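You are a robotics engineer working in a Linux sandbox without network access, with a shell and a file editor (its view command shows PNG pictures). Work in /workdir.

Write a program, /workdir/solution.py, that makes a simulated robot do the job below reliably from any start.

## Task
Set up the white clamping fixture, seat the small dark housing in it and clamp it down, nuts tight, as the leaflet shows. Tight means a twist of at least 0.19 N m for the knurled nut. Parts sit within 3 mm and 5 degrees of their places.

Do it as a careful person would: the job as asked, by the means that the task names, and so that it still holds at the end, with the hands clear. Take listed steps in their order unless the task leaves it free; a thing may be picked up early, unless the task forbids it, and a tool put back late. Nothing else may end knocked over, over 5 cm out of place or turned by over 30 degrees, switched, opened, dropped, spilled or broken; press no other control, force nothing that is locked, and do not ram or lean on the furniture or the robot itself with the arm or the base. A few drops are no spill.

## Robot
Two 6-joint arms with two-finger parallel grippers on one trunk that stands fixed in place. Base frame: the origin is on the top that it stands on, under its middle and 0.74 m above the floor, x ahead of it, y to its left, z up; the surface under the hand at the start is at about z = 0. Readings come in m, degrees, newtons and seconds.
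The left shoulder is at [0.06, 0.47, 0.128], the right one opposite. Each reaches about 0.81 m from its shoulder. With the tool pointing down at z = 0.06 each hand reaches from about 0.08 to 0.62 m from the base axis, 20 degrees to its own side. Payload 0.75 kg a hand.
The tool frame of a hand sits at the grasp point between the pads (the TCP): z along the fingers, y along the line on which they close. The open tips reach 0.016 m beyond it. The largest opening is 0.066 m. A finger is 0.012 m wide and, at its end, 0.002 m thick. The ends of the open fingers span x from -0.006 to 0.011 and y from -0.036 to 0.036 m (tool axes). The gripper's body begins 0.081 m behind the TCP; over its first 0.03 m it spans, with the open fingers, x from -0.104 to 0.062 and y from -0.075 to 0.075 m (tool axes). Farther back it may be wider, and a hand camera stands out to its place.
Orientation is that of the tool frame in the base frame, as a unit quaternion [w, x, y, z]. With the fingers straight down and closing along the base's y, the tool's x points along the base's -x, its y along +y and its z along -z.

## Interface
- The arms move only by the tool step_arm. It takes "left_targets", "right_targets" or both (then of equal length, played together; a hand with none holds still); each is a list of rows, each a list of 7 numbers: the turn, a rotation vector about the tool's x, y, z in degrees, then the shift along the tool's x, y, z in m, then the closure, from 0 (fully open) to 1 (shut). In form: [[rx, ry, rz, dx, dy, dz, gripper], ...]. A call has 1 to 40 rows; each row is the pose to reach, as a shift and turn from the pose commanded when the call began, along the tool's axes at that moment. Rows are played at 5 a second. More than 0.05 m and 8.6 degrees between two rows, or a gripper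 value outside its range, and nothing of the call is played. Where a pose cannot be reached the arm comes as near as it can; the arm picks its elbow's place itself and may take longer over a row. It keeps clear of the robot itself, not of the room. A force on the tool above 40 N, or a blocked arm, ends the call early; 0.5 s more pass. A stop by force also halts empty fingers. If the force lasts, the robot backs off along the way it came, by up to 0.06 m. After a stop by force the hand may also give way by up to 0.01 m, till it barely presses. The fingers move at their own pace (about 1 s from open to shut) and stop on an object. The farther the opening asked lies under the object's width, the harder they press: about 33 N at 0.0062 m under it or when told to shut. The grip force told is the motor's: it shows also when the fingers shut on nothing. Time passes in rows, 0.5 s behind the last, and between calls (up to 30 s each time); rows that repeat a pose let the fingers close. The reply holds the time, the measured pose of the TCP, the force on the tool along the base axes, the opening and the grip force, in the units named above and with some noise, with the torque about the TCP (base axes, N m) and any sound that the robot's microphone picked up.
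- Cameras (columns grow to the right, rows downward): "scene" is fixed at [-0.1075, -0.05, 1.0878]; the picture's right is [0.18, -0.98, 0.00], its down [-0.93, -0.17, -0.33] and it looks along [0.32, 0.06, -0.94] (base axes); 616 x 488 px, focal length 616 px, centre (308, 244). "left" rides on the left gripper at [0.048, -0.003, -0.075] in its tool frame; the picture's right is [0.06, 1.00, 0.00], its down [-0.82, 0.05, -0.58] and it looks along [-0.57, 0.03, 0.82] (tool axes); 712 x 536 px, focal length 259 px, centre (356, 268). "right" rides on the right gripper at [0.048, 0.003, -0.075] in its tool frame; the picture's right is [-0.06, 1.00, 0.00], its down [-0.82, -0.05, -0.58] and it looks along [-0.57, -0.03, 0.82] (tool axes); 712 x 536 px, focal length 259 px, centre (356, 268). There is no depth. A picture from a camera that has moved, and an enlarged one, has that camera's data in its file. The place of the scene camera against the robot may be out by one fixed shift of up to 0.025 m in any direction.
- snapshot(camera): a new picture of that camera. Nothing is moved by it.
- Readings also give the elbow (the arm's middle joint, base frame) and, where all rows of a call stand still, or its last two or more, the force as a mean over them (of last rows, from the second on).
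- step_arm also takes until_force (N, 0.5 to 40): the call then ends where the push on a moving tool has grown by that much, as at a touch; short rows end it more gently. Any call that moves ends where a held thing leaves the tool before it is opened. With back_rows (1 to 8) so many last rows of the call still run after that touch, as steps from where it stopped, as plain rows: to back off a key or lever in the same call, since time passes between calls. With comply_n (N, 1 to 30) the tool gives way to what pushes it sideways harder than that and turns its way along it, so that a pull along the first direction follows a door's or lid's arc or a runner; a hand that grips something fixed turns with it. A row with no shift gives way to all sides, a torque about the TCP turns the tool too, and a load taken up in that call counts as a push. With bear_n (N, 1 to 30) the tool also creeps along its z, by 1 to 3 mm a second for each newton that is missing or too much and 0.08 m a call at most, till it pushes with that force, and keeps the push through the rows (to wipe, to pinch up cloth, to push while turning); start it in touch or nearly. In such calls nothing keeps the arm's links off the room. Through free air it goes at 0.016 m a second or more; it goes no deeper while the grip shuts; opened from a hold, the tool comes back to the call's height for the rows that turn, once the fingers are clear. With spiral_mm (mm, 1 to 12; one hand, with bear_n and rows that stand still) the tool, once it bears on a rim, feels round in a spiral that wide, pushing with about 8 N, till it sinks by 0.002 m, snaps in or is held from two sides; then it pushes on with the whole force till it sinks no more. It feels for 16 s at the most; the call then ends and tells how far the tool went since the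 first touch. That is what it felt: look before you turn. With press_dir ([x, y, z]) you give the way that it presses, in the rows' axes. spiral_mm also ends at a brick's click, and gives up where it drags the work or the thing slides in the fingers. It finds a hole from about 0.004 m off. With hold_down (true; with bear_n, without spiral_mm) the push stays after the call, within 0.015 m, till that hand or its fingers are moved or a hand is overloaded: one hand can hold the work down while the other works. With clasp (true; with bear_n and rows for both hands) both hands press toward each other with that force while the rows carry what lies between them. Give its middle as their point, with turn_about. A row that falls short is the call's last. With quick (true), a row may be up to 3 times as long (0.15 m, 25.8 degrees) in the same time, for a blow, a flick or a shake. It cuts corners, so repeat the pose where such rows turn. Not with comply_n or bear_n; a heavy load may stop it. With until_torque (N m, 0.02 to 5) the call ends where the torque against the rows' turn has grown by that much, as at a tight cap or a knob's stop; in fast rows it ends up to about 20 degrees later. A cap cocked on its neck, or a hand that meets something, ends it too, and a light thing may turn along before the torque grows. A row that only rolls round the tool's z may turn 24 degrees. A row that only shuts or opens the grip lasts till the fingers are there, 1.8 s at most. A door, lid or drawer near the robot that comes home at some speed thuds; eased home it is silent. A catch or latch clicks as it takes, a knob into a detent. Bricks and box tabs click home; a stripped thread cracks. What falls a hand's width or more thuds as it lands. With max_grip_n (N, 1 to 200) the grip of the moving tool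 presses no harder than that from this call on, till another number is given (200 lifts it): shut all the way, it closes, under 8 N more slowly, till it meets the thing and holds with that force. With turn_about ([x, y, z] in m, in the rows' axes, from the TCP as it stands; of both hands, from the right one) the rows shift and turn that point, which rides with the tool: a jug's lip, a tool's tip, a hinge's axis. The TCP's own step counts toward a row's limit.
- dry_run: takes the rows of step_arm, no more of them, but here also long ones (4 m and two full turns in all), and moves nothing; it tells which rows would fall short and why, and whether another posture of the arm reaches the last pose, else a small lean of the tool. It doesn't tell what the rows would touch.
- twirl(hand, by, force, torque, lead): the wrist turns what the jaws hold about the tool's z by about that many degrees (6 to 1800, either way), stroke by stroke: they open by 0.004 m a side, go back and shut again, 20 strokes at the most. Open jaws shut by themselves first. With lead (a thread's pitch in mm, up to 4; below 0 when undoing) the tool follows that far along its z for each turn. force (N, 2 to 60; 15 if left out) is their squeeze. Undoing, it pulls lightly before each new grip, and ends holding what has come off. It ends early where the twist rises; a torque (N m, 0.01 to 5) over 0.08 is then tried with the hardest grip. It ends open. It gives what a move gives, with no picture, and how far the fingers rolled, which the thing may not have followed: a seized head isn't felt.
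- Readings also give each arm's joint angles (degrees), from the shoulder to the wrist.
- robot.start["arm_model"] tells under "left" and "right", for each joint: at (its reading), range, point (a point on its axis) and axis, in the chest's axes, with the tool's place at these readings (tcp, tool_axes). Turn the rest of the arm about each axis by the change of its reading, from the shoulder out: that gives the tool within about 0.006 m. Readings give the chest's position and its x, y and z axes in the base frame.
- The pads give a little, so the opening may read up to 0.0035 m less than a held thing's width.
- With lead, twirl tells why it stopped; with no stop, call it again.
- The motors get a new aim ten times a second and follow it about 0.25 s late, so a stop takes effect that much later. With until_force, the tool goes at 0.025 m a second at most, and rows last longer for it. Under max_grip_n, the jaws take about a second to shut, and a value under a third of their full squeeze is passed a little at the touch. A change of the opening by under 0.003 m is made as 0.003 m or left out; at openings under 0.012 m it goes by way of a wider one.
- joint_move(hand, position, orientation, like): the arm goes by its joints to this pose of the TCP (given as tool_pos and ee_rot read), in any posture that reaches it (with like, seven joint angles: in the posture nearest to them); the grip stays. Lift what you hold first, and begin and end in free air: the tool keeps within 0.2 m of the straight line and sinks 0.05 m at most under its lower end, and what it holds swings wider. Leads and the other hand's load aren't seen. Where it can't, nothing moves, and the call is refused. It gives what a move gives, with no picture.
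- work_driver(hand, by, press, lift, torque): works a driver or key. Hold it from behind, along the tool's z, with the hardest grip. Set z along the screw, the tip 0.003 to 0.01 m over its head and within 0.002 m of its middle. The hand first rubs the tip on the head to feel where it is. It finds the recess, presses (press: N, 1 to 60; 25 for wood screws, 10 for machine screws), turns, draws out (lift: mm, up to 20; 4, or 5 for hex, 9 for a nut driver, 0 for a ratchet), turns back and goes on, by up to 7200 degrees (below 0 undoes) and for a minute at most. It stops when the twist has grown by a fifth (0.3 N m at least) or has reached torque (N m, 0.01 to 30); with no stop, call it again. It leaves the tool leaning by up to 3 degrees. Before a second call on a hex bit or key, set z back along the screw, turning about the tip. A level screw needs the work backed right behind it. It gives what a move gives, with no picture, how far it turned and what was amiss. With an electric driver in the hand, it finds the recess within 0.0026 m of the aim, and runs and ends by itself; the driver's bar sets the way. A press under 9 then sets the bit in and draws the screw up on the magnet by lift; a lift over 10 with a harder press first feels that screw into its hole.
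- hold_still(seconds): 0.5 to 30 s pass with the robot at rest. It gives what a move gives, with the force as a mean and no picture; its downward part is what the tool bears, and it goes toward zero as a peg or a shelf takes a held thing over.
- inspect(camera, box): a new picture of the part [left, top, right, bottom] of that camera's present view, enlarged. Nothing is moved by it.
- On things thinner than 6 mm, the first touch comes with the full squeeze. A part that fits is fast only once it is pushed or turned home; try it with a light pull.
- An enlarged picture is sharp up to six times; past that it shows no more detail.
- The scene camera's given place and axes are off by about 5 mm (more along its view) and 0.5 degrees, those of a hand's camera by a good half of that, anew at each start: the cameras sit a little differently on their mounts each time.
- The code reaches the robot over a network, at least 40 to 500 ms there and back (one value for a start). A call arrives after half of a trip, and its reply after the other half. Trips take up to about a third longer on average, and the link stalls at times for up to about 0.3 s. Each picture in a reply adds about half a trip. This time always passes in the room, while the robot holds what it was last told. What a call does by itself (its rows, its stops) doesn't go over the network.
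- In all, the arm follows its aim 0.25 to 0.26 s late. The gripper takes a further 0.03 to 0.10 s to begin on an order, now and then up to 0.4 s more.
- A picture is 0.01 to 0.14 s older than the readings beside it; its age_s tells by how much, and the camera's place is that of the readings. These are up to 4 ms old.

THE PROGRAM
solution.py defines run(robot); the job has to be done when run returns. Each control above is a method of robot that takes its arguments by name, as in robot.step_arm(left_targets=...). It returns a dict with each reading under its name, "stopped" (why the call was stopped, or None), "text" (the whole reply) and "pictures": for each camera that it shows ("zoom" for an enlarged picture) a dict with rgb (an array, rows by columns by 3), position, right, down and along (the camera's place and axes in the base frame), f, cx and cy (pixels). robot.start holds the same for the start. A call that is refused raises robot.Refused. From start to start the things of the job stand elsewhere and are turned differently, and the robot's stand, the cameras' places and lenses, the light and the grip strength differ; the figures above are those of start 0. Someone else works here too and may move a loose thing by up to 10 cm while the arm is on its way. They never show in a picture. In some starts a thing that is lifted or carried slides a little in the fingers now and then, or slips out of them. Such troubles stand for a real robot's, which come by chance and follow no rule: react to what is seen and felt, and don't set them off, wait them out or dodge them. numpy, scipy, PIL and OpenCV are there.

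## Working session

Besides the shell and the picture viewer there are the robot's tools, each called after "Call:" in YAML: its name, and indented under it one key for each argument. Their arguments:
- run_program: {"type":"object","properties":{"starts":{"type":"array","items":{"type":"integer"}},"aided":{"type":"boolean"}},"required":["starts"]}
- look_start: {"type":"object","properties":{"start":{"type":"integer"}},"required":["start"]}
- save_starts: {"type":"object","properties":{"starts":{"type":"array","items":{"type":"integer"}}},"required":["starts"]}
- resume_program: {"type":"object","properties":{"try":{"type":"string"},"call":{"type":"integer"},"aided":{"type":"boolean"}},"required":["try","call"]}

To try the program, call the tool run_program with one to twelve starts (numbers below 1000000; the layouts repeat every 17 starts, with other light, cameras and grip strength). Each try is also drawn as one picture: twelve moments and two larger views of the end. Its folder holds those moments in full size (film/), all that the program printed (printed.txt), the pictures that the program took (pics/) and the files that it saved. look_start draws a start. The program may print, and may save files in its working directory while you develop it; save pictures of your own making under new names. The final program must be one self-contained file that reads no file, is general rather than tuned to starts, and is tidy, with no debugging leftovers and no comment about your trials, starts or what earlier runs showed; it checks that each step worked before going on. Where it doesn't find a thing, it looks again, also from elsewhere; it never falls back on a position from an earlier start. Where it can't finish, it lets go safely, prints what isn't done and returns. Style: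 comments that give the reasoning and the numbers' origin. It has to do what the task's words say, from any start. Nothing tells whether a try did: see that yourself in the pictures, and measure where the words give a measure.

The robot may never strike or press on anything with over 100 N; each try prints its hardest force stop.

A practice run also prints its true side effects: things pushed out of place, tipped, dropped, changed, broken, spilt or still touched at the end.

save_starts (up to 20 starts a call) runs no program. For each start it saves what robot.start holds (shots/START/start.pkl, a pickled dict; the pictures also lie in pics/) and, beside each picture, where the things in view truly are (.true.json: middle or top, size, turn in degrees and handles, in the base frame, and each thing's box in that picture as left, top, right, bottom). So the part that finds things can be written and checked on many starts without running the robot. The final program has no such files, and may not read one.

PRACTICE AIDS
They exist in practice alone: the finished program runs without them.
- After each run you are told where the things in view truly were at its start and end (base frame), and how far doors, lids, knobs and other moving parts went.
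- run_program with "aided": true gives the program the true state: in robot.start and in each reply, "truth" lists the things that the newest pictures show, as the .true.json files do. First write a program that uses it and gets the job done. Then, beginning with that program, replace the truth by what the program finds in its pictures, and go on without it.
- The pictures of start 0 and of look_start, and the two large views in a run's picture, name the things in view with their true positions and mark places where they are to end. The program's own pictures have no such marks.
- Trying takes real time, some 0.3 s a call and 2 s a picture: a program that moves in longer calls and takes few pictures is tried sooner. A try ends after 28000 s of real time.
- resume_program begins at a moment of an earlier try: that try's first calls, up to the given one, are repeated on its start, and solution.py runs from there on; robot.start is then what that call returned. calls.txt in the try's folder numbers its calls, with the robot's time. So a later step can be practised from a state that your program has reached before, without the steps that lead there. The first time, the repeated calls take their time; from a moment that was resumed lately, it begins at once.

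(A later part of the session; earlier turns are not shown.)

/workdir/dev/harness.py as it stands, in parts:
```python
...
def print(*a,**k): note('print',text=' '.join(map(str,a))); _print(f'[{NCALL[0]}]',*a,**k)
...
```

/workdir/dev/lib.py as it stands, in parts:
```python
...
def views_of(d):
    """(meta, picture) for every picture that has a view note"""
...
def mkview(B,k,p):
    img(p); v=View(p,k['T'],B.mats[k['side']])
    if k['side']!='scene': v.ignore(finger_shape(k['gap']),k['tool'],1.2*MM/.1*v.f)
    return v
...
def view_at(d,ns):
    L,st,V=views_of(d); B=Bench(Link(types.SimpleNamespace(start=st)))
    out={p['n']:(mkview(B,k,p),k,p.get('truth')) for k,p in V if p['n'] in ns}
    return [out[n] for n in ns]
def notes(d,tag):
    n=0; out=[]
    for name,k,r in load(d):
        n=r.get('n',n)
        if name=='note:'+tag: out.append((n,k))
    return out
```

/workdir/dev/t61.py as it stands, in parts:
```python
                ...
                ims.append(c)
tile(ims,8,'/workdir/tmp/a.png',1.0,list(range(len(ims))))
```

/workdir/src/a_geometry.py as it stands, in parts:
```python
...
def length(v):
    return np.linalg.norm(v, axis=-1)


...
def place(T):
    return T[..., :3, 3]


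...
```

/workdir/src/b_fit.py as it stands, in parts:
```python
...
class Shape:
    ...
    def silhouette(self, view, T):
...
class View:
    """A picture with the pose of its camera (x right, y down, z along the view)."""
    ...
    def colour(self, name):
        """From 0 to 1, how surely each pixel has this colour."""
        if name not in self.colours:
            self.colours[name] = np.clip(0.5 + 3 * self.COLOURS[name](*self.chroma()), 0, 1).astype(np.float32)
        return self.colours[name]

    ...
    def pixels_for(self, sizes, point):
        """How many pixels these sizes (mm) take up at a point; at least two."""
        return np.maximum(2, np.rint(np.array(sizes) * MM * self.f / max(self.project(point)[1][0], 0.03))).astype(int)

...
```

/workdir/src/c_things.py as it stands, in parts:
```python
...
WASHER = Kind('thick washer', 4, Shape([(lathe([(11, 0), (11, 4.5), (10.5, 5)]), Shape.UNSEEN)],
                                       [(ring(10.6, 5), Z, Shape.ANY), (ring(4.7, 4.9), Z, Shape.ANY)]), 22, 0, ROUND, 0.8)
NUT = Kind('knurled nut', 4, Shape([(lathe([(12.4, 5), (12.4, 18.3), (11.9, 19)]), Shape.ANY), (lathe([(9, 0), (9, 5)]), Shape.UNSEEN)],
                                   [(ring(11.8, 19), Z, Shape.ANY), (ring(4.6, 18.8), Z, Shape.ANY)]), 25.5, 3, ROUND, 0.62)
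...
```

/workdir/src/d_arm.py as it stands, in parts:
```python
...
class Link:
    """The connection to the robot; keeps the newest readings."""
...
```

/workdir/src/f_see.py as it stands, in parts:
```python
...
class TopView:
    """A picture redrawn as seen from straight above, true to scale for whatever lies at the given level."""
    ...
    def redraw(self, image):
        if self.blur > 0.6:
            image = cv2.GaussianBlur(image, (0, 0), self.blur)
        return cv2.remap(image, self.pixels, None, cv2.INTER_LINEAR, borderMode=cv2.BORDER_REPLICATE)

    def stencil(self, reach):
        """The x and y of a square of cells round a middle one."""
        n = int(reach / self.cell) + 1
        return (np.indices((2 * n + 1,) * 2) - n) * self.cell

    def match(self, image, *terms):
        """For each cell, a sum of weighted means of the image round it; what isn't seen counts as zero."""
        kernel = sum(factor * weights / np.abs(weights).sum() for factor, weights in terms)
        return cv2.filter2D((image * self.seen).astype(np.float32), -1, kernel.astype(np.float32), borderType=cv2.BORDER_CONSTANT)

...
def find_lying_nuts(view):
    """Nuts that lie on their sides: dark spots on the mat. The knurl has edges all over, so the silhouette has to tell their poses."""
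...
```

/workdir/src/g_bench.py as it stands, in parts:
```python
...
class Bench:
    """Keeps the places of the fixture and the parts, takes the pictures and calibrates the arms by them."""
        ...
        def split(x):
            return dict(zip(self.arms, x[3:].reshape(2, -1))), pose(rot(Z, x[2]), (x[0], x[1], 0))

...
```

```bash
cd /workdir/dev; cat > t69.py <<'E'
from lib import *
ims=[]
for a in sys.argv[1:]:
    s,n=a.split('@'); (v,k,tr),=view_at(s,[int(n)]); im=v.rgb.copy(); cv2.putText(im,a[-12:],(5,20),0,.7,(255,255,0),2); ims.append(cv2.resize(im,(427,321),interpolation=cv2.INTER_AREA))
while len(ims)%3: ims.append(ims[0]*0)
cv2.imwrite('/workdir/tmp/a.png',np.vstack([np.hstack(ims[i:i+3]) for i in range(0,len(ims),3)])[:,:,::-1])
E
python show.py 030_start17 85 130 again pick | cut -c1-170; python show.py 030_start1018 130 214 again pick print| cut -c1-170;python t69.py 030_start42@77 030_start42@78 030_start42@97 030_start17@144 030_start35@126 030_start35@129 030_start17@65 030_start35@60 030_start1018@136
```

```text
91 pick locating cup moved (-0.0,0.2,0.1)(-1.4,0.7,0.1) at (298,320,29) slant 44
93 pick locating cup moved (1.1,0.3,-0.7)(0.3,-1.9,0.4) at (299,318,29) slant 44
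95 pick locating cup moved (-1.2,-0.4,1.4)(-1.4,1.5,-0.5) at (297,319,29) slant 44
114 again kind=cup on its side support=0.692 moved=[ 0.001  0.052 -0.026 -0.003 -0.002 -0.002]
114 pick locating cup moved (0.1,3.0,-1.5)(-1.3,-1.8,-0.8) at (287,300,27) slant 44
130 pick knurled nut moved (0.4,0.5,1.6)(-0.2,0.6,2.0) at (179,-292,2) slant 44
135 pick knurled nut moved (86.5,-149.8,6.1)(16.3,8.3,-0.2) at (208,-81,12) slant 36
136 print knurled nut side [([0.205, -0.09, 0.012], 90.0, 90)] [ 0.203 -0.09   0.012]
138 pick knurled nut moved (0.0,0.0,6.0)(0.2,1.3,0.0) at (208,-80,12) slant 37
158 print knurled nut truth [([0.21, -0.09, 0.012], 105.0, 90)]
158 print   found [(array([ 0.152, -0.054,  0.01 ]), 0, np.float64(0.35))]
160 pick knurled nut moved (-176.3,-0.6,-7.0)(10.3,13.5,19.5) at (162,-40,19) slant 18
162 pick knurled nut moved (-3.6,4.6,2.7)(22.3,11.7,-1.1) at (184,-28,18) slant 44
165 pick knurled nut moved (0.1,0.2,-3.8)(-16.3,-16.7,1.7) at (168,-45,20) slant 43
181 print   after [] [ 0.219 -0.365  0.023] 114
183 again kind=nut on its side support=0.058 moved=[ 0.001 -0.001  0.049  0.004 -0.002  0.001]
184 print Trying again: the knurled nut is not where it was seen.
196 print knurled nut truth [([0.21, -0.09, 0.012], 105.0, 90)]
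196 print   found [(array([ 0.209, -0.091,  0.012]), 90, np.float32(0.13))]
198 pick knurled nut moved (0.0,0.0,-6.0)(1.2,-1.5,0.0) at (216,-85,12) slant 29
214 print   after [] [ 0.181 -0.159  0.01 ] 0
```

View /workdir/tmp/a.png

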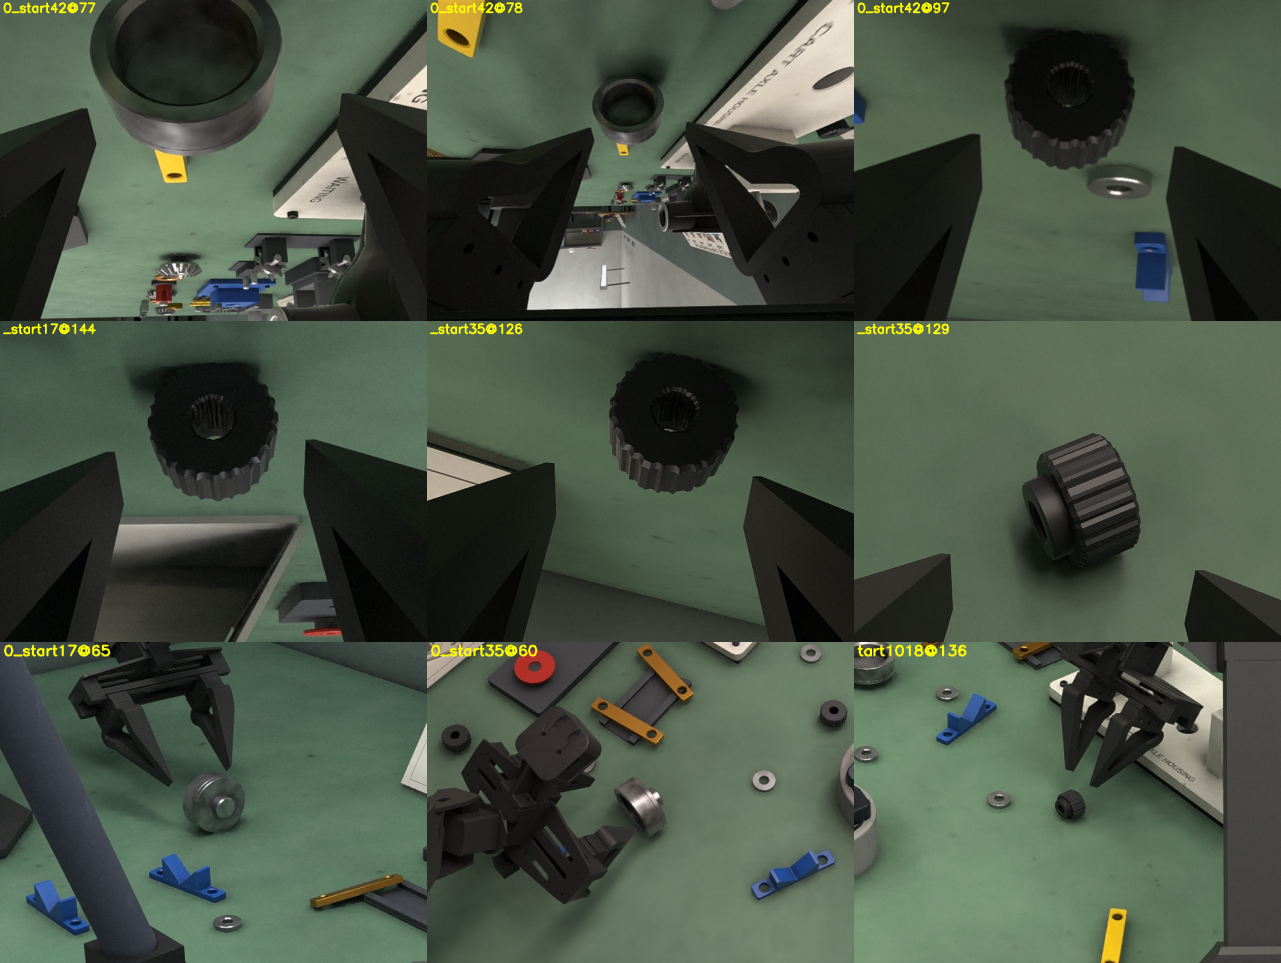

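```bash
cd /workdir/dev; cat > t70.py <<'E'
from lib import *
ims=[]
for a in sys.argv[1:]:
    s,n=a.split('@'); (v,k,tr),=view_at(s,[int(n)])
    green=v.smooth[...,1]; grey = 1 - np.max([v.colour(name) for name in View.COLOURS], 0)
    top=TopView(v,.0125,.002); radius=np.hypot(*top.stencil(.025))
    sp=grey*(green<np.average(green,weights=v.colour('mat')+1e-9))
    score=top.match(top.redraw(sp),(1,radius<.009),(-1,(radius>.019)&(radius<.025)))
    print(a,score.max(),[(np.round(p.middle,3),round(float(p.score),3)) for p in find_lying_nuts(v)],v.mat)
    ims.append(cv2.resize(np.hstack([v.rgb,np.dstack([sp*255,grey*128,v.blind*255]).astype(np.uint8)]),(640,240),interpolation=cv2.INTER_AREA))
while len(ims)%2: ims.append(ims[0]*0)
cv2.imwrite('/workdir/tmp/a.png',np.vstack([np.hstack(ims[i:i+2]) for i in range(0,len(ims),2)])[:,:,::-1])
E
python t70.py 030_start35@129 030_start35@130 030_start42@97 030_start17@144 030_start1018@138 030_start1018@198
cat > t71.py <<'E'
from lib import *
from multiprocessing import Pool
def shade(v,T,kind):
    m=(kind.shape.silhouette(v,T)>0)&(v.blind==0); g=v.smooth[...,1]
    near=(cv2.dilate(m.astype(np.uint8),np.ones((2*v.pixels_for([12],place(T))[0]+1,)*2,np.uint8))>0)&~m&(v.blind==0)
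    if m.sum()<5: return (np.nan,)*2
    return np.median(g[m])/np.average(g,weights=v.colour('mat')+1e-9), np.median(g[m])/np.percentile(g[near],70)
def one(d):
    L,st,V=views_of(d); B=Bench(Link(types.SimpleNamespace(start=st))); out=[]
    F={}
    for n,k in notes(d,'found'):
        if k['kind'] in('knurled nut','thick washer') and k['support']>.75: F.setdefault(n,[]).append(k)
    for k,p in V:
        if p['n'] in F:
            v=mkview(B,k,p)
            for f in F[p['n']]:
                t=[t for t in p.get('truth') or [] if length(np.array(t['centre'][:2])-f['T'][:2,3])<.012]
                if t and t[0]['centre'][2]<.03: out.append((t[0]['name'],f['kind'],k['side']=='scene',*shade(v,f['T'],NUT if 'nut' in f['kind'] else WASHER)))
    return out
if __name__=='__main__':
    ds=[d.split('/')[-1] for d in sorted(glob.glob('/workdir/runs/027*')+glob.glob('/workdir/runs/023*')+glob.glob('/workdir/runs/030*'))]
    with Pool(2) as P: A=sum(P.map(one,ds),[])
    for key in sorted({a[:3] for a in A}):
        x=np.array([a[3:] for a in A if a[:3]==key]); print(key,len(x),np.nanpercentile(x[:,0],[0,2,10,50,90,98,100]).round(2),np.nanpercentile(x[:,1],[0,2,10,50,90,98,100]).round(2))
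E
OMP_NUM_THREADS=1 OPENBLAS_NUM_THREADS=1 python t71.py
```

```text
030_start35@129 0.9664829 [] (np.float32(-0.18906593), np.float32(-0.23872209))
030_start35@130 0.80728585 [] (np.float32(-0.18906593), np.float32(-0.23872209))
030_start42@97 0.8182852 [] (np.float32(-0.16694355), np.float32(-0.22970533))
030_start17@144 0.8812291 [] (np.float32(-0.21732211), np.float32(-0.17938423))
030_start1018@138 0.9872694 [(array([ 0.205, -0.089,  0.012]), 0.124)] (np.float32(-0.21857452), np.float32(-0.18309736))
030_start1018@198 0.8822464 [(array([ 0.21 , -0.092,  0.012]), 0.132)] (np.float32(-0.21857452), np.float32(-0.18309736))
('knurled nut', 'knurled nut', False) 94 [0.39 0.42 0.46 0.58 0.82 1.   1.15] [0.34 0.37 0.41 0.5  0.76 0.88 1.03]
('knurled nut', 'knurled nut', True) 257 [0.27 0.31 0.41 0.54 0.74 0.82 0.91] [0.3  0.33 0.38 0.54 0.73 0.75 0.82]
('knurled nut', 'thick washer', False) 3 [0.82 0.82 0.84 0.95 0.96 0.96 0.96] [0.7  0.7  0.71 0.78 0.82 0.82 0.83]
('thick washer', 'knurled nut', False) 2 [0.9  0.91 0.92 0.98 1.03 1.05 1.05] [0.85 0.86 0.86 0.91 0.95 0.96 0.96]
('thick washer', 'thick washer', False) 122 [0.7  0.74 0.83 1.1  2.1  2.34 3.13] [0.65 0.69 0.75 0.98 1.77 2.01 2.82]
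('thick washer', 'thick washer', True) 308 [0.68 0.75 0.83 1.03 1.73 1.96 2.24] [0.48 0.56 0.75 0.94 1.56 1.79 1.87]
```

View /workdir/tmp/a.png

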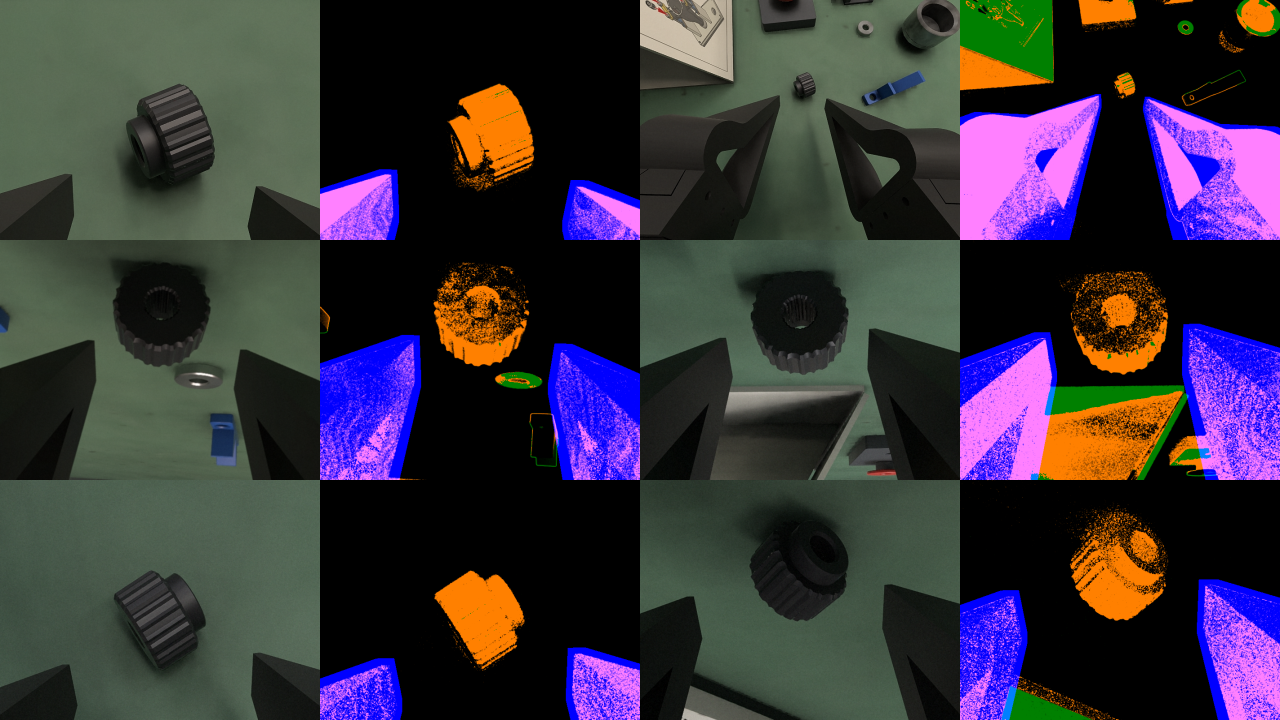

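```bash
cd /workdir; wc -l src/*.py; ls dev; cat dev/build.sh; cat dev/harness.py
```

```text
   161 src/a_geometry.py
   225 src/b_fit.py
   200 src/c_things.py
   309 src/d_arm.py
   103 src/e_room.py
   245 src/f_see.py
   174 src/g_bench.py
   209 src/h_plan.py
   517 src/i_job.py
  2143 total
base0.py
build.sh
bundle.py
cal1.py
cal2.py
closeups.py
dry1.py
e1.py
e2.py
e3.py
e4.py
e40.py
e41.py
e5.py
e6.py
e70.py
e71.py
e72.py
e73.py
e74.py
e75.py
e80.py
e81.py
e82.py
e_tmp.py
ed.py
exp1.py
exp2.py
fing1.py
fing2.py
fing3.py
fing4.py
fit0.py
fixfit.py
geofit.py
geofit2.py
given.py
hand1.py
harness.py
kerr.py
kfit.py
kin0.py
lag.py
lag2.py
lib.py
meas1.py
meas2.py
meas3.py
meas4.py
meas5.py
p1.py
p2.py
pics.py
ramp.py
servo.py
show.py
stage1.py
t1.py
t10.py
t11.py
t12.py
t13.py
t14.py
t15.py
t16.py
t17.py
t18.py
t19.py
t2.py
t20.py
t21.py
t22.py
t23.py
t24.py
t25.py
t26.py
t27.py
t28.py
t29.py
t3.py
t30.py
t31.py
t32.py
t33.py
t34.py
t4.py
t40.py
t41.py
t42.py
t43.py
t44.py
t45.py
t5.py
t50.py
t51.py
t52.py
t53.py
t54.py
t55.py
t56.py
t57.py
t58.py
t6.py
t60.py
t61.py
t62.py
t63.py
t64.py
t65.py
t66.py
t67.py
t68.py
t69.py
t7.py
t70.py
t71.py
t8.py
t9.py
trace.py
util.py
x1.py
x2.py
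x20.py
x21.py
x3.py
x4.py
#!/bin/bash
cd /workdir; cat src/*.py dev/harness.py "$@" > solution.py; python -c "import ast;ast.parse(open('solution.py').read())"


# ---- dev harness (not part of the final program)
import pickle, time, traceback, io
LOG=[]
def note(kind_,**k): LOG.append(('note:'+kind_,k,{'pictures':{}}))
def _strip(r):
    r=dict(r); P={}
    for c,p in r.get('pictures',{}).items():
        p=dict(p); p['png']=cv2.imencode('.png',np.asarray(p.pop('rgb'))[:,:,::-1],[cv2.IMWRITE_PNG_COMPRESSION,1])[1]; P[c]=p
    r['pictures']=P; return r
_f=open('log.pk','wb')
def _dump():
    while LOG: pickle.dump(LOG.pop(0),_f)
    _f.flush()
_call=Link.call
NCALL=[0]; FIRST=[True]
def _logged(self,name,**a):
    if NCALL[0]>1350: print('DEV: too many calls'); raise SystemExit
    if FIRST[0]: LOG.append(('start',{},_strip(self.robot.start))); FIRST[0]=False
    r=_call(self,name,**a); NCALL[0]+=1; s=_strip(r); s['n']=NCALL[0]; LOG.append((name,a,s)); _dump(); return r
Link.call=_logged
_print=print
def print(*a,**k): note('print',text=' '.join(map(str,a))); _print(f'[{NCALL[0]}]',*a,**k)
class _P(pickle.Pickler):
    def persistent_id(self,o):
        if isinstance(o,Kind): return ('kind',o.name)
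        if isinstance(o,Seat): return ('seat',SEATS.index(o))
        if isinstance(o,Link): return ('link',0)
        if isinstance(o,type) and o.__name__ in ('Job','Bench','Arm','Part'): return ('class',o.__name__)
    def reducer_override(self,o):
        if type(o).__name__ in ('Job','Bench','Arm','Part'): return (object.__new__,(type(o),),o.__dict__)
        return NotImplemented
def checkpoint(job,tag):
    note('checkpoint',tag=tag,n=NCALL[0],left=len(job.steps))
    lens=[a.lens for a in job.bench.arms]+[job.bench.scene_lens]
    small=[dict(l,rgb=np.zeros(l['rgb'].shape,np.uint8)) for l in lens]
    job.bench.arms[0].lens,job.bench.arms[1].lens,job.bench.scene_lens=small
    b=io.BytesIO(); _P(b).dump(job); import zlib; open(f'state_{NCALL[0]}.pz','wb').write(zlib.compress(b.getvalue()))
    job.bench.arms[0].lens,job.bench.arms[1].lens,job.bench.scene_lens=lens
def restore(robot,path):
    import zlib
    link=Link(robot); NCALL[0]=int(path.split('_')[-1][:-3])
    class U(pickle.Unpickler):
        def persistent_load(self,i):
            return {'kind':lambda:[k for k in KINDS if k.name==i[1]][0],'seat':lambda:SEATS[i[1]],'link':lambda:link,'class':lambda:globals()[i[1]]}[i[0]]()
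    job=U(io.BytesIO(zlib.decompress(open(path,'rb').read()))).load()
    if 'left_tool_pos' not in link.state: link.call('hold_still',seconds=.5)
    return job
_run=run
def run(robot):
    t=time.process_time()
    try: _run(robot)
    except SystemExit: pass
    except Exception: print(traceback.format_exc()[-900:])
    note('end',cpu=time.process_time()-t); _dump()
```

```bash
cd /workdir; cat src/f_see.py src/g_bench.py
```

```text
# ---------------------------------------------------------------- finding things in a picture

class TopView:
    """A picture redrawn as seen from straight above, true to scale for whatever lies at the given level."""
    BENCH = np.array([(-0.12, -0.62), (0.66, 0.62)])

    def __init__(self, view, level, cell):
        frame = view.on_level(box((0, view.size[0]), (0, view.size[1]), [0])[:, :2], level)[:, :2]
        self.corner, far = np.clip([frame.min(0), frame.max(0)], *self.BENCH)
        self.level, self.cell = level, cell
        shape = np.maximum(2, (far - self.corner) // cell).astype(int)
        pixels, depth = view.project(self.point(np.indices(shape).reshape(2, -1).T))
        self.pixels = pixels.reshape(*shape, 2).astype(np.float32)
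        grain = (depth / view.f).reshape(shape)  # the size of one of the picture's pixels, cell by cell
        self.seen = view.shows(pixels).reshape(shape) & (grain > 0.02 / view.f) & (grain < 1.6 * cell)
        self.blur = 0.4 * cell / np.median(grain[self.seen]) if self.seen.any() else 0

    def point(self, cells):
        return at_level(self.corner + np.atleast_2d(cells) * self.cell, self.level)

    def redraw(self, image):
        if self.blur > 0.6:
            image = cv2.GaussianBlur(image, (0, 0), self.blur)
        return cv2.remap(image, self.pixels, None, cv2.INTER_LINEAR, borderMode=cv2.BORDER_REPLICATE)

    def stencil(self, reach):
        """The x and y of a square of cells round a middle one."""
        n = int(reach / self.cell) + 1
        return (np.indices((2 * n + 1,) * 2) - n) * self.cell

    def match(self, image, *terms):
        """For each cell, a sum of weighted means of the image round it; what isn't seen counts as zero."""
        kernel = sum(factor * weights / np.abs(weights).sum() for factor, weights in terms)
        return cv2.filter2D((image * self.seen).astype(np.float32), -1, kernel.astype(np.float32), borderType=cv2.BORDER_CONSTANT)

    def oblongs(self, image, half_x, half_y, border, yaws):
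        """How much an oblong stands out from its border, cell by cell, and at which yaw it does most."""
        x, y = self.stencil(np.hypot(half_x, half_y) + border)
        scores = []
        for yaw in yaws:
            out = np.maximum(np.abs(x * np.cos(yaw) + y * np.sin(yaw)) - half_x, np.abs(y * np.cos(yaw) - x * np.sin(yaw)) - half_y)
            scores.append(self.match(image, (1, out < 0), (-0.7, (out > 0) & (out < border))))
        return np.max(scores, 0), yaws[np.argmax(scores, 0)]

    def circles(self, image, radii):
        """How well edges run along circles of these radii round each cell, be they bright on dark or dark on bright."""
        dx, dy = (cv2.Sobel(image, cv2.CV_32F, *order) / 8 for order in ((0, 1), (1, 0)))
        xx, yy, xy = (dx * dx).sum(2), (dy * dy).sum(2), (dx * dy).sum(2)
        strength = xx + yy + 4.0 ** 2
        x, y = self.stencil(max(radii) + 2 * self.cell)
        twice = 2 * np.arctan2(y, x)
        bands = [np.exp(-((np.hypot(x, y) - radius) / (0.7 * self.cell)) ** 2) for radius in radii]
        return 2 / np.pi * np.min([self.match((xx - yy) / strength, (1, band * np.cos(twice)))
                                   + self.match(2 * xy / strength, (1, band * np.sin(twice))) for band in bands], 0)

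    def peaks(self, score, least, spacing, count):
        """The cells with the highest scores, no two closer than the spacing."""
        score, found = score.astype(np.float32), []
        while len(found) < count and score.max() >= least:
            found.append(np.unravel_index(score.argmax(), score.shape))
            cv2.circle(score, tuple(map(int, found[-1][::-1])), int(spacing / self.cell), -1, -1)
        return found


MAT_CHROMA = -0.205  # log(red / green) and log(blue / green) of the mat in white light


def mat_chroma(picture):
    """The colour of the green mat as this camera shows it. A cast trades red for blue and leaves their sum."""
    view = View(picture, pose())
    red, blue = view.chroma()
    green = (red + blue < -0.32) & (np.abs(red - blue) < 0.6) & (view.smooth[..., 1] > 40)
    return (np.median(red[green]), np.median(blue[green])) if green.any() else (MAT_CHROMA, MAT_CHROMA)


def find_fixture(view, expected=None):
    """The plate is a white oblong of known size; blocks, studs and holes confirm it and tell which way round it is."""
    top = TopView(view, PLATE_TOP * MM, 5 * MM)
    grey, mat = view.smooth.mean(2), view.colour('mat') > 0.5
    if not mat.any():
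        return Fit(pose())
    white = np.clip(grey / np.median(grey[mat]) - 1, 0, 1)
    score, yaws = top.oblongs(top.redraw(white), 70 * MM, 175 * MM, 20 * MM, np.arange(0, 180, 6) * DEG)
    guesses = [pose(rot(Z, yaws[cell] + turn), top.point(cell)[0]) @ pose(p=np.array([0, 49 + along, -PLATE_TOP]) * MM)
               for cell in top.peaks(score, 0.1, 0.1, 6) for turn in (0, np.pi) for along in (-30, 0, 30)]
    if expected is not None:
        # An arm that is not yet calibrated points up to some 10 degrees off.
        guesses += [shifted(expected, shift) for shift in box((-0.03, 0, 0.03), (-0.03, 0, 0.03), [0])]
        guesses = [T for T in guesses if apart(T, expected) < 0.12 and abs(wrap(heading(T) - heading(expected))) < 20 * DEG]
    fits = [fit_shape(FIXTURE, view, T, [3 * DEG, 3 * DEG, 6 * DEG, 0.03, 0.03, 0.02], (20, 14, 10, 7, 5, 3, 2)) for T in guesses]
    return max(fits, key=lambda fit: fit.support * min(fit.points, 250), default=Fit(pose()))


def find_leaflet(view, fixture):
    """The leaflet stands somewhere behind the fixture."""
    fits = [fit_shape(LEAFLET, view, fixture @ pose(p=shift * MM), [1e-3, 1e-3, 0.1, 0.03, 0.05, 1e-3], (24, 16, 12, 8, 5, 3))
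            for shift in box((125, 165), range(0, 330, 30), [0])]
    return max(fits, key=lambda fit: fit.support * min(fit.points, 100))


def likely_places(view, kind, closely):
    """Where the picture may show the top of such a part if it stood on the mat: point, yaw and how well it matches."""
    colour = kind.shape.colour
    if colour and view.colour(colour).sum() < 20:
        return []
    if kind in STRAPS:
        top = TopView(view, 7 * MM, 2 * MM)
        score, yaws = top.oblongs(top.redraw(view.colour(colour)), 39 * MM, 6.5 * MM, 8 * MM, np.arange(0, 180, 6) * DEG)
        return [(top.point(cell)[0], yaws[cell], score[cell]) for cell in top.peaks(score, 0.25 if closely else 0.45, 0.04, 6)]
    if kind is HOUSING:
        # A bright flange round a dark hollow.
        top = TopView(view, kind.height, 3 * MM)
        radius = np.hypot(*top.stencil(0.05))
        score = top.match(top.redraw(np.log(view.smooth.mean(2) + 20)), (1, (radius > 0.041) & (radius < 0.05)), (-1, radius < 0.037))
        whole = top.match(top.seen, (1, radius < 0.05)) > 0.9
        return [(top.point(cell)[0], 0, 1) for cell in top.peaks(score * whole, 0.5, 0.05, 2)]
    if kind is PAD:
        top = TopView(view, 12 * MM, 2 * MM)
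        radius = np.hypot(*top.stencil(0.03))
        score = top.match(top.redraw(view.colour(colour)), (1, radius < 0.019), (-0.7, (radius > 0.023) & (radius < 0.03)))
        return [(top.point(cell)[0], 0, score[cell]) for cell in top.peaks(score, 0.4, 0.04, 2)]
    # Steel rings: round edges, with none of the bench's colours between them.
    top = TopView(view, kind.height, 1 * MM)
    radii = [length(line[0, :2]) for line, _, _ in kind.shape.rims if line[0, 2] < kind.height + MM]
    radius = np.hypot(*top.stencil(max(radii)))
    grey = 1 - np.max([view.colour(name) for name in View.COLOURS], 0)
    score = top.circles(top.redraw(view.smooth), radii) * top.match(top.redraw(grey), (1, (radius > 0.44 * max(radii)) & (radius < max(radii))))
    return [(top.point(cell)[0], 0, score[cell]) for cell in top.peaks(score, 0.3, 0.015, kind.count + 4)]


def fit_part(view, kind, guesses, spread, expected=None):
    """The best of the fits that begin at these poses."""
    sizes = {HOUSING: (8, 5, 3, 2, 1.2, 0.8), NUT: (3, 2, 1.5, 1.2), INVERTED[NUT]: (3, 2, 1.5, 1.2),
             WASHER: (3, 2, 1.2, 0.8)}.get(kind, (3, 2, 1.2, 0.8, 0.6))
    return best_of(fit_shape(kind.shape, view, T, spread, view.pixels_for(sizes, apply(T, kind.height * Z)), expected) for T in guesses)


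def fit_resting(view, kind, point, yaw, ground, closely):
    """Fits a part that is seen at this point and rests on the mat, a rack or the plate."""
    pixel = view.project(point)[0]
    middle = min(kind.height, 7 * MM) if kind in STRAPS else kind.height
    # Down the line of sight, till the part would meet what is under it.
    levels = np.arange(24, -1, -2) * MM
    floors = [ground.height(view.on_level(pixel, level + middle)[0]) for level in levels]
    floor = next((floor for floor, level in zip(floors, levels) if level - MM <= floor < 0.03), 0)
    if kind is HOUSING:
        floor = min(floor, 8 * MM)  # on the plate it stands in the waiting hole
    T = pose(rot(Z, yaw), np.r_[view.on_level(pixel, floor + middle)[0, :2], floor])
    if kind is HOUSING:
        T = fit_part(view, kind, T @ pose(rot(Z, np.arange(0, 360, 20) * DEG)), [0.002, 0.002, 0.2, 0.006, 0.006, 0.004]).T
    slant = 0.01 if closely else 0.002
    fit = fit_part(view, kind, [T], [slant, slant, 0.2, 0.005, 0.005, 0.004 if kind is HOUSING else 0.0015])
    if kind in STRAPS and fit.support < (0.85 if closely else 0.5) or kind is PAD and closely and fit.support < 0.7:
        # It may lean on a rack, and a strap may lie on its side.
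        rolled = pose(rot(Z, np.arange(0, 360, 45) * DEG) @ rot(X, 30 * DEG) if kind is PAD else
                      rot(Z, yaw) @ rot(X, np.array([0, 20, -20, 45, -45, 68, -68, 90, -90]) * DEG))
        middle = min(kind.height / 2, 6 * MM) * Z
        guesses = [shifted(R, view.on_level(pixel, level - (apply(R, kind.shape.corners - middle)[:, 2]).min())[0] - apply(R, middle))
                   for R in rolled for level in {0, floor / 2, floor, 3 * MM}]
        leaning = fit_part(view, kind, guesses, [0.15, 0.15, 0.15, 0.005, 0.005, 0.004])
        fit = leaning if leaning.support > fit.support + 0.05 else fit
    lowest = apply(fit.T, kind.shape.corners)[:, 2].min()
    if lowest < 0:
        fit.T = shifted(fit.T, (view.eye - place(fit.T)) * lowest / (fit.T[2, 3] - view.eye[2]))
    return fit


def brassiness(view, T, kind):
    """Above zero if an amber strap is brass, below if it is a yellow bar.

    Where green lies between red and blue does not change with a whitish gloss: 0.43 of the way for brass, 0.24 for
    the paint. The shaded faces mirror the mat, so only the brighter half counts.
    """
    amber = (kind.shape.silhouette(view, T) > 0) & (view.colour('amber') > 0.5)
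    if amber.sum() < 6:
        return 0
    amber &= view.smooth[..., 1] >= np.median(view.smooth[..., 1][amber])
    red, blue = (np.exp(chroma[amber] + MAT_CHROMA) for chroma in view.chroma())
    return np.median((red - 1) / (red - blue)) - 0.32


def mistaken(view, T, kind, lead=0):
    """Whether this is the other kind of amber strap. lead: by how much better this kind's outline fits."""
    return kind in AMBER and lead + 8 * brassiness(view, T, kind) * (1 if kind is PACKING else -1) < 0


def find_lying_nuts(view):
    """Nuts that lie on their sides: dark spots on the mat. The knurl has edges all over, so the silhouette has to tell their poses."""
    green, level = view.smooth[..., 1], LYING_NUT.height / 2
    grey = 1 - np.max([view.colour(name) for name in View.COLOURS], 0)
    top, parts = TopView(view, level, 2 * MM), []
    radius = np.hypot(*top.stencil(0.025))
    spots = top.redraw(grey * (green < np.average(green, weights=view.colour('mat') + 1e-9)))
    score = top.match(spots, (1, radius < 0.009), (-1, (radius > 0.019) & (radius < 0.025)))
    for cell in top.peaks(score, 0.76, 0.02, 6):
        point = top.point(cell)[0]
        reach = np.zeros_like(view.blind)
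        cv2.circle(reach, tuple(map(int, view.project(point)[0][0])), int(view.pixels_for([22], point)[0]), 1, -1)
        rows, columns = near = np.nonzero(reach)
        # Its sides mirror the mat's colour, but are half as bright; its shadow is three quarters as bright.
        shade = green[near] / np.percentile(green[near], 70)
        seen, fits = np.maximum(np.clip((0.72 - shade) / 0.1, 0, 1), grey[near] * (shade < 0.9)) * (1 - view.blind[near]), []
        for T in pose(rot(Z, np.arange(0, 360, 6) * DEG), point - level * Z):
            for _ in range(3):
                drawn = LYING_NUT.shape.silhouette(view, T)[near]
                fits.append(Fit(T, np.minimum(seen, drawn).sum() / np.maximum(seen, drawn).sum()))
                middles = view.on_level([np.average(np.c_[columns, rows], 0, weights + 1e-9) for weights in (seen, drawn)], level)
                T = shifted(T, middles[0] - middles[1])
        best = best_of(fits)
        other = best_of(fit for fit in fits if fit.T[:3, 0] @ best.T[:3, 0] < -0.8)
        if best.support > LYING_NUT.sure:
            # The shadow under its top can pass for the collar, so the edges have a say in which way round it lies.
            fit = max(best, other, key=lambda fit: fit.support + fit_part(view, LYING_NUT, [fit.T], [0.01, 0.01, 0.1, 0.002, 0.002, 0.001]).support / 2)
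            note('found', kind='lying nut', T=fit.T, support=fit.support, match=score[cell], closely=0)  # DEV
            # Any sure find of an upright part in the same place scores higher. Its x is put along the fingers' line.
            parts.append(Part(NUT, fit.T @ pose(np.c_[Y, Z, X], (-LYING[NUT][1], 0, level)), 0.15 * fit.support))
    return parts


def find_parts(view, kind, ground, upset, closely=False):
    """All parts of a kind that the picture shows, the surest first.

    ground: the relief of what they may lie on. upset: they may have toppled. closely: one is expected right here.
    """
    parts = find_lying_nuts(view) if kind is NUT and upset else []
    if kind in INVERTED and upset:
        parts += [Part(kind, part.T @ pose(rot(X, np.pi), kind.height * Z), 0.9 * part.score)
                  for part in find_parts(view, INVERTED[kind], ground, False, closely)]
    lenience = 0.2 * (closely and kind in (CUP, HOUSING, WASHER, NUT) and not parts)
    for point, yaw, match in likely_places(view, kind, closely):
        fit = fit_resting(view, kind, point, yaw, ground, closely)
        score = fit.support
        if kind.shape.colour and not closely:
            score = (match + fit.support) / 2  # from afar the colour tells as much as the outline
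        if kind in AMBER:
            lead = fit.support - fit_resting(view, BAR if kind is PACKING else PACKING, point, yaw, ground, closely).support
            note('amber', kind=kind.name, T=fit.T, lead=lead, red=brassiness(view, fit.T, kind), closely=closely, support=fit.support)  # DEV
            if mistaken(view, fit.T, kind, lead * (2 if closely else 0.5)):
                continue
        note('found', kind=kind.name, T=fit.T, support=fit.support, match=match, closely=closely)  # DEV
        if score >= kind.sure - lenience and fit.points >= 16:
            parts.append(Part(kind, fit.T, score * match))
    return sorted(parts, key=lambda part: -part.score)


# ---------------------------------------------------------------- what is known of the work place

class Bench:
    """Keeps the places of the fixture and the parts, takes the pictures and calibrates the arms by them."""

    def __init__(self, link):
        self.link = link
        self.arms = [Arm(link, side) for side in ('left', 'right')]
        self.mats = {name: mat_chroma(picture) for name, picture in link.robot.start['pictures'].items()}
        self.scene_lens = link.robot.start['pictures']['scene']
        self.scene_pose = camera_pose(self.scene_lens)
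        self.fixture = None
        self.leaflet = pose(p=(0.12, 0.12, 0))  # in the fixture's frame
        self.sightings = []  # of the fixture: arm, joint readings, pose in the camera's frame, weight
        self.loose, self.placed = [], []
        self.mistaken = []  # finds that a close look did not bear out
        self.upset = False  # something has gone wrong, so a part may have toppled

    def things(self, without=()):
        """Shape and pose of all that stands on the bench."""
        fixed = [(STAND, pose())]
        if self.fixture is not None:
            fixed += [(FIXTURE, self.fixture), (STATION, self.fixture), (LEAFLET, self.fixture @ self.leaflet)]
        return fixed + [(part.kind.shape, part.T) for part in self.loose + self.placed if part not in without and part.held is None]

    def to_come(self):
        """The housing in its seat, which will stand in the hands' way more than any other part."""
        return [(HOUSING.shape, self.fixture @ seat.T) for seat in SEATS if seat.kind is HOUSING]

    def ground(self):
        return Relief([(FIXTURE, self.fixture), (STATION, self.fixture), (LEAFLET, self.fixture @ self.leaflet)])

    def spare(self, kind):
        """The loose parts of a kind, no more of them than there are."""
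        missing = kind.count - sum(part.kind is kind for part in self.placed)
        return sorted((part for part in self.loose if part.kind is kind), key=lambda part: (part.doubts, -part.score))[:missing]

    def lacking(self, kinds):
        return [kind for kind in kinds
                if sum(part.kind is kind and not part.doubts for part in self.spare(kind) + self.placed) < kind.count]

    # -- pictures

    def look(self, arm, point=None, width=None):
        """A picture from the hand; with a point, enlarged to show this width round it."""
        T = arm.tool() @ arm.camera_on_tool()
        window = None if point is None else View(arm.lens, T).window(point, width)
        view = View(self.link.picture(arm.side, window), T, self.mats[arm.side])
        view.ignore(finger_shape(arm.gap), arm.tool(), view.pixels_for([0.7], place(arm.tool()))[0])
        note('view', side=arm.side, q=arm.joints(), gap=arm.gap, T=T, tool=arm.tool())  # DEV
        return view

    def overview(self, point=None, width=None):
        window = None if point is None else View(self.scene_lens, self.scene_pose).window(point, width)
        view = View(self.link.picture('scene', window), self.scene_pose, self.mats['scene'])
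        note('view', side='scene', T=self.scene_pose)  # DEV
        return view

    def survey(self):
        """Finds fixture and leaflet with the scene camera, and corrects that camera's place by the fixture.

        The arms stood elsewhere at the start, so the picture from then may show what they hide now.
        """
        self.scene_pose = camera_pose(self.scene_lens)
        views = self.overview(), View(self.scene_lens, self.scene_pose, self.mats['scene'])
        fit = best_of(find_fixture(view, self.fixture) for view in views)
        note('survey', support=fit.support, T=fit.T)  # DEV
        # Other white things confirm up to 45 % of its outline. Where the hands have found it, a glimpse will do.
        if fit.support > (0.55 if self.fixture is None else 0.3):
            self.fixture = on_mat(fit.T) if self.fixture is None else self.fixture
            self.scene_pose = views[0].T = views[1].T = self.fixture @ inverse(fit.T) @ self.scene_pose
        if self.fixture is not None:
            leaflet = best_of(find_leaflet(view, self.fixture) for view in views)
            if leaflet.support > 0.4:  # an arm may hide half of it
                self.leaflet = inverse(self.fixture) @ leaflet.T

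    def take_stock(self, view, kinds):
        """Adds the loose parts that a picture shows. The big, plain ones come first and then hide their lookalikes."""
        ground = self.ground()
        for shape, T in [(STAND, pose()), (LEAFLET, self.fixture @ self.leaflet)] + [(part.kind.shape, part.T) for part in self.placed]:
            view.ignore(shape, T)
        view.ignore(BOLTS, self.fixture, view.pixels_for([4], place(self.fixture))[0])
        for kind in (HOUSING, PAD, SADDLE, BAR, PACKING, CUP, NUT, WASHER):
            for part in find_parts(view, kind, ground, self.upset) if kind in kinds else []:
                if (apply(inverse(self.fixture), place(part.T))[1] > NEXT_STATION * MM and part.T[0, 3] > BENCH_EDGE * MM
                        and ground.height(place(part.T)) < LOW):
                    self.add(part)
            for part in self.spare(kind):
                if kind is HOUSING:
                    view.ignore(kind.shape, part.T, view.pixels_for([6], place(part.T))[0])

    def add(self, part):
        """Of two finds in one place the surer one stays."""
        part.doubts = sum(other.kind is part.kind and apart(other.T, part.T) < 0.012 for other in self.mistaken)
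        part.score *= 0.5 ** part.doubts
        if all(part.score > other.score for other in self.rivals(part)):
            self.settle(part)

    def rivals(self, part):
        return [other for other in self.loose if apart(part.T, other.T) < (part.kind.width + other.kind.width) / 2 * 0.8
                + 0.015 * (part.kind is other.kind and not part.kind.round)]

    def settle(self, part):
        """Takes a find for true, instead of any other in its place."""
        rivals = self.rivals(part)
        self.loose = [other for other in self.loose if other not in rivals] + [part]

    def doubt(self, part):
        """Forgets a find. Should it turn up again in the same place, others are tried first."""
        self.loose.remove(part)
        self.mistaken.append(part)

    def fit_fixture(self, view, spread=(0.3 * DEG,) * 3 + (2 * MM,) * 3, reaches=(8, 5, 3, 2, 2)):
        for part in self.placed + self.spare(HOUSING):
            view.ignore(part.kind.shape, part.T)
        return fit_shape(FIXTURE, view, self.fixture, spread, reaches)

    # -- calibration

    def measure_fingers(self, arm):
        """Where the camera really sits, from the two open fingertips in an enlarged picture."""
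        tips = np.array([(3.5 * MM, side * arm.gap / 2, 16 * MM) for side in (1, -1)])
        view = self.look(arm, apply(arm.tool(), tips.mean(0)), 0.075)
        view.T = arm.mount
        view.blind[:] = 1
        for pixel, depth in zip(*view.project(tips)):
            cv2.circle(view.blind, tuple(map(int, pixel)), int(16 * MM * view.f / depth), 0, -1)
        fingers = finger_shape(arm.gap)
        fits = [fit_shape(fingers, view, pose(p=shift * MM), [0.1 * DEG] * 3 + [3 * MM] * 3, (24, 16, 10, 5, 3, 2), pose())
                for shift in box([0], (-3, 0, 3), (-4, 0, 4))]
        fit = best_of(fits)
        note('fingers', side=arm.side, T=fit.T, support=fit.support)  # DEV
        if fit.support > 0.7:
            arm.tips_seen = apply(inverse(arm.mount) @ fit.T, TIP)
        return fit.support > 0.7

    def sight(self, arm, view, fit):
        """Adds a sighting of the fixture. Besides the fit's own error, each joint is taken to be off by 0.05 degrees."""
        q = arm.joints()
        play = arm.jacobian(q, apply(inverse(arm.tool(q)), place(fit.T))) * 0.05 * DEG
        covariance = np.linalg.inv(fit.information + np.eye(6)) + play @ play.T
        self.sightings.append((arm, q, inverse(view.T) @ fit.T, np.linalg.cholesky(np.linalg.inv(covariance)).T))

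    def calibrate(self):
        """Fits both arms' calibration, and the fixture's place on the bench, to all sightings."""
        def split(x):
            return dict(zip(self.arms, x[3:].reshape(2, -1))), pose(rot(Z, x[2]), (x[0], x[1], 0))

        def errors(x):
            calibrations, fixture = split(x)
            result = [(x[:3] - first[:3]) / spread[:3], x[3:] / spread[3:]]
            for arm, calibration in calibrations.items():
                camera = arm.camera_on_tool(calibration)
                if arm.tips_seen is not None:
                    result.append((apply(camera, arm.tips_seen) - TIP) / (0.3 * MM))
                own = [sighting[1:] for sighting in self.sightings if sighting[0] is arm]
                if own:
                    q, seen, weight = map(np.array, zip(*own))
                    result.append(weight @ difference(arm.tool(q, calibration) @ camera @ seen, fixture)[..., None])
            return np.concatenate([part.ravel() for part in result])

        first = np.r_[self.fixture[:2, 3], heading(self.fixture), *[arm.calibration for arm in self.arms]]
        spread = np.r_[0.02, 0.02, 2 * DEG, Arm.SPREAD, Arm.SPREAD]
        solution = least_squares(errors, first, x_scale=spread, loss='soft_l1', f_scale=2, max_nfev=12, ftol=1e-4)
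        calibrations, fixture = split(solution.x)
        change, self.fixture = fixture @ inverse(self.fixture), fixture
        self.scene_pose = change @ self.scene_pose
        for part in self.loose + self.placed:
            part.T = change @ part.T
        for arm, calibration in calibrations.items():
            arm.calibration = calibration
        note('cal', x=solution.x, cost=solution.cost, n=len(self.sightings))  # DEV
```

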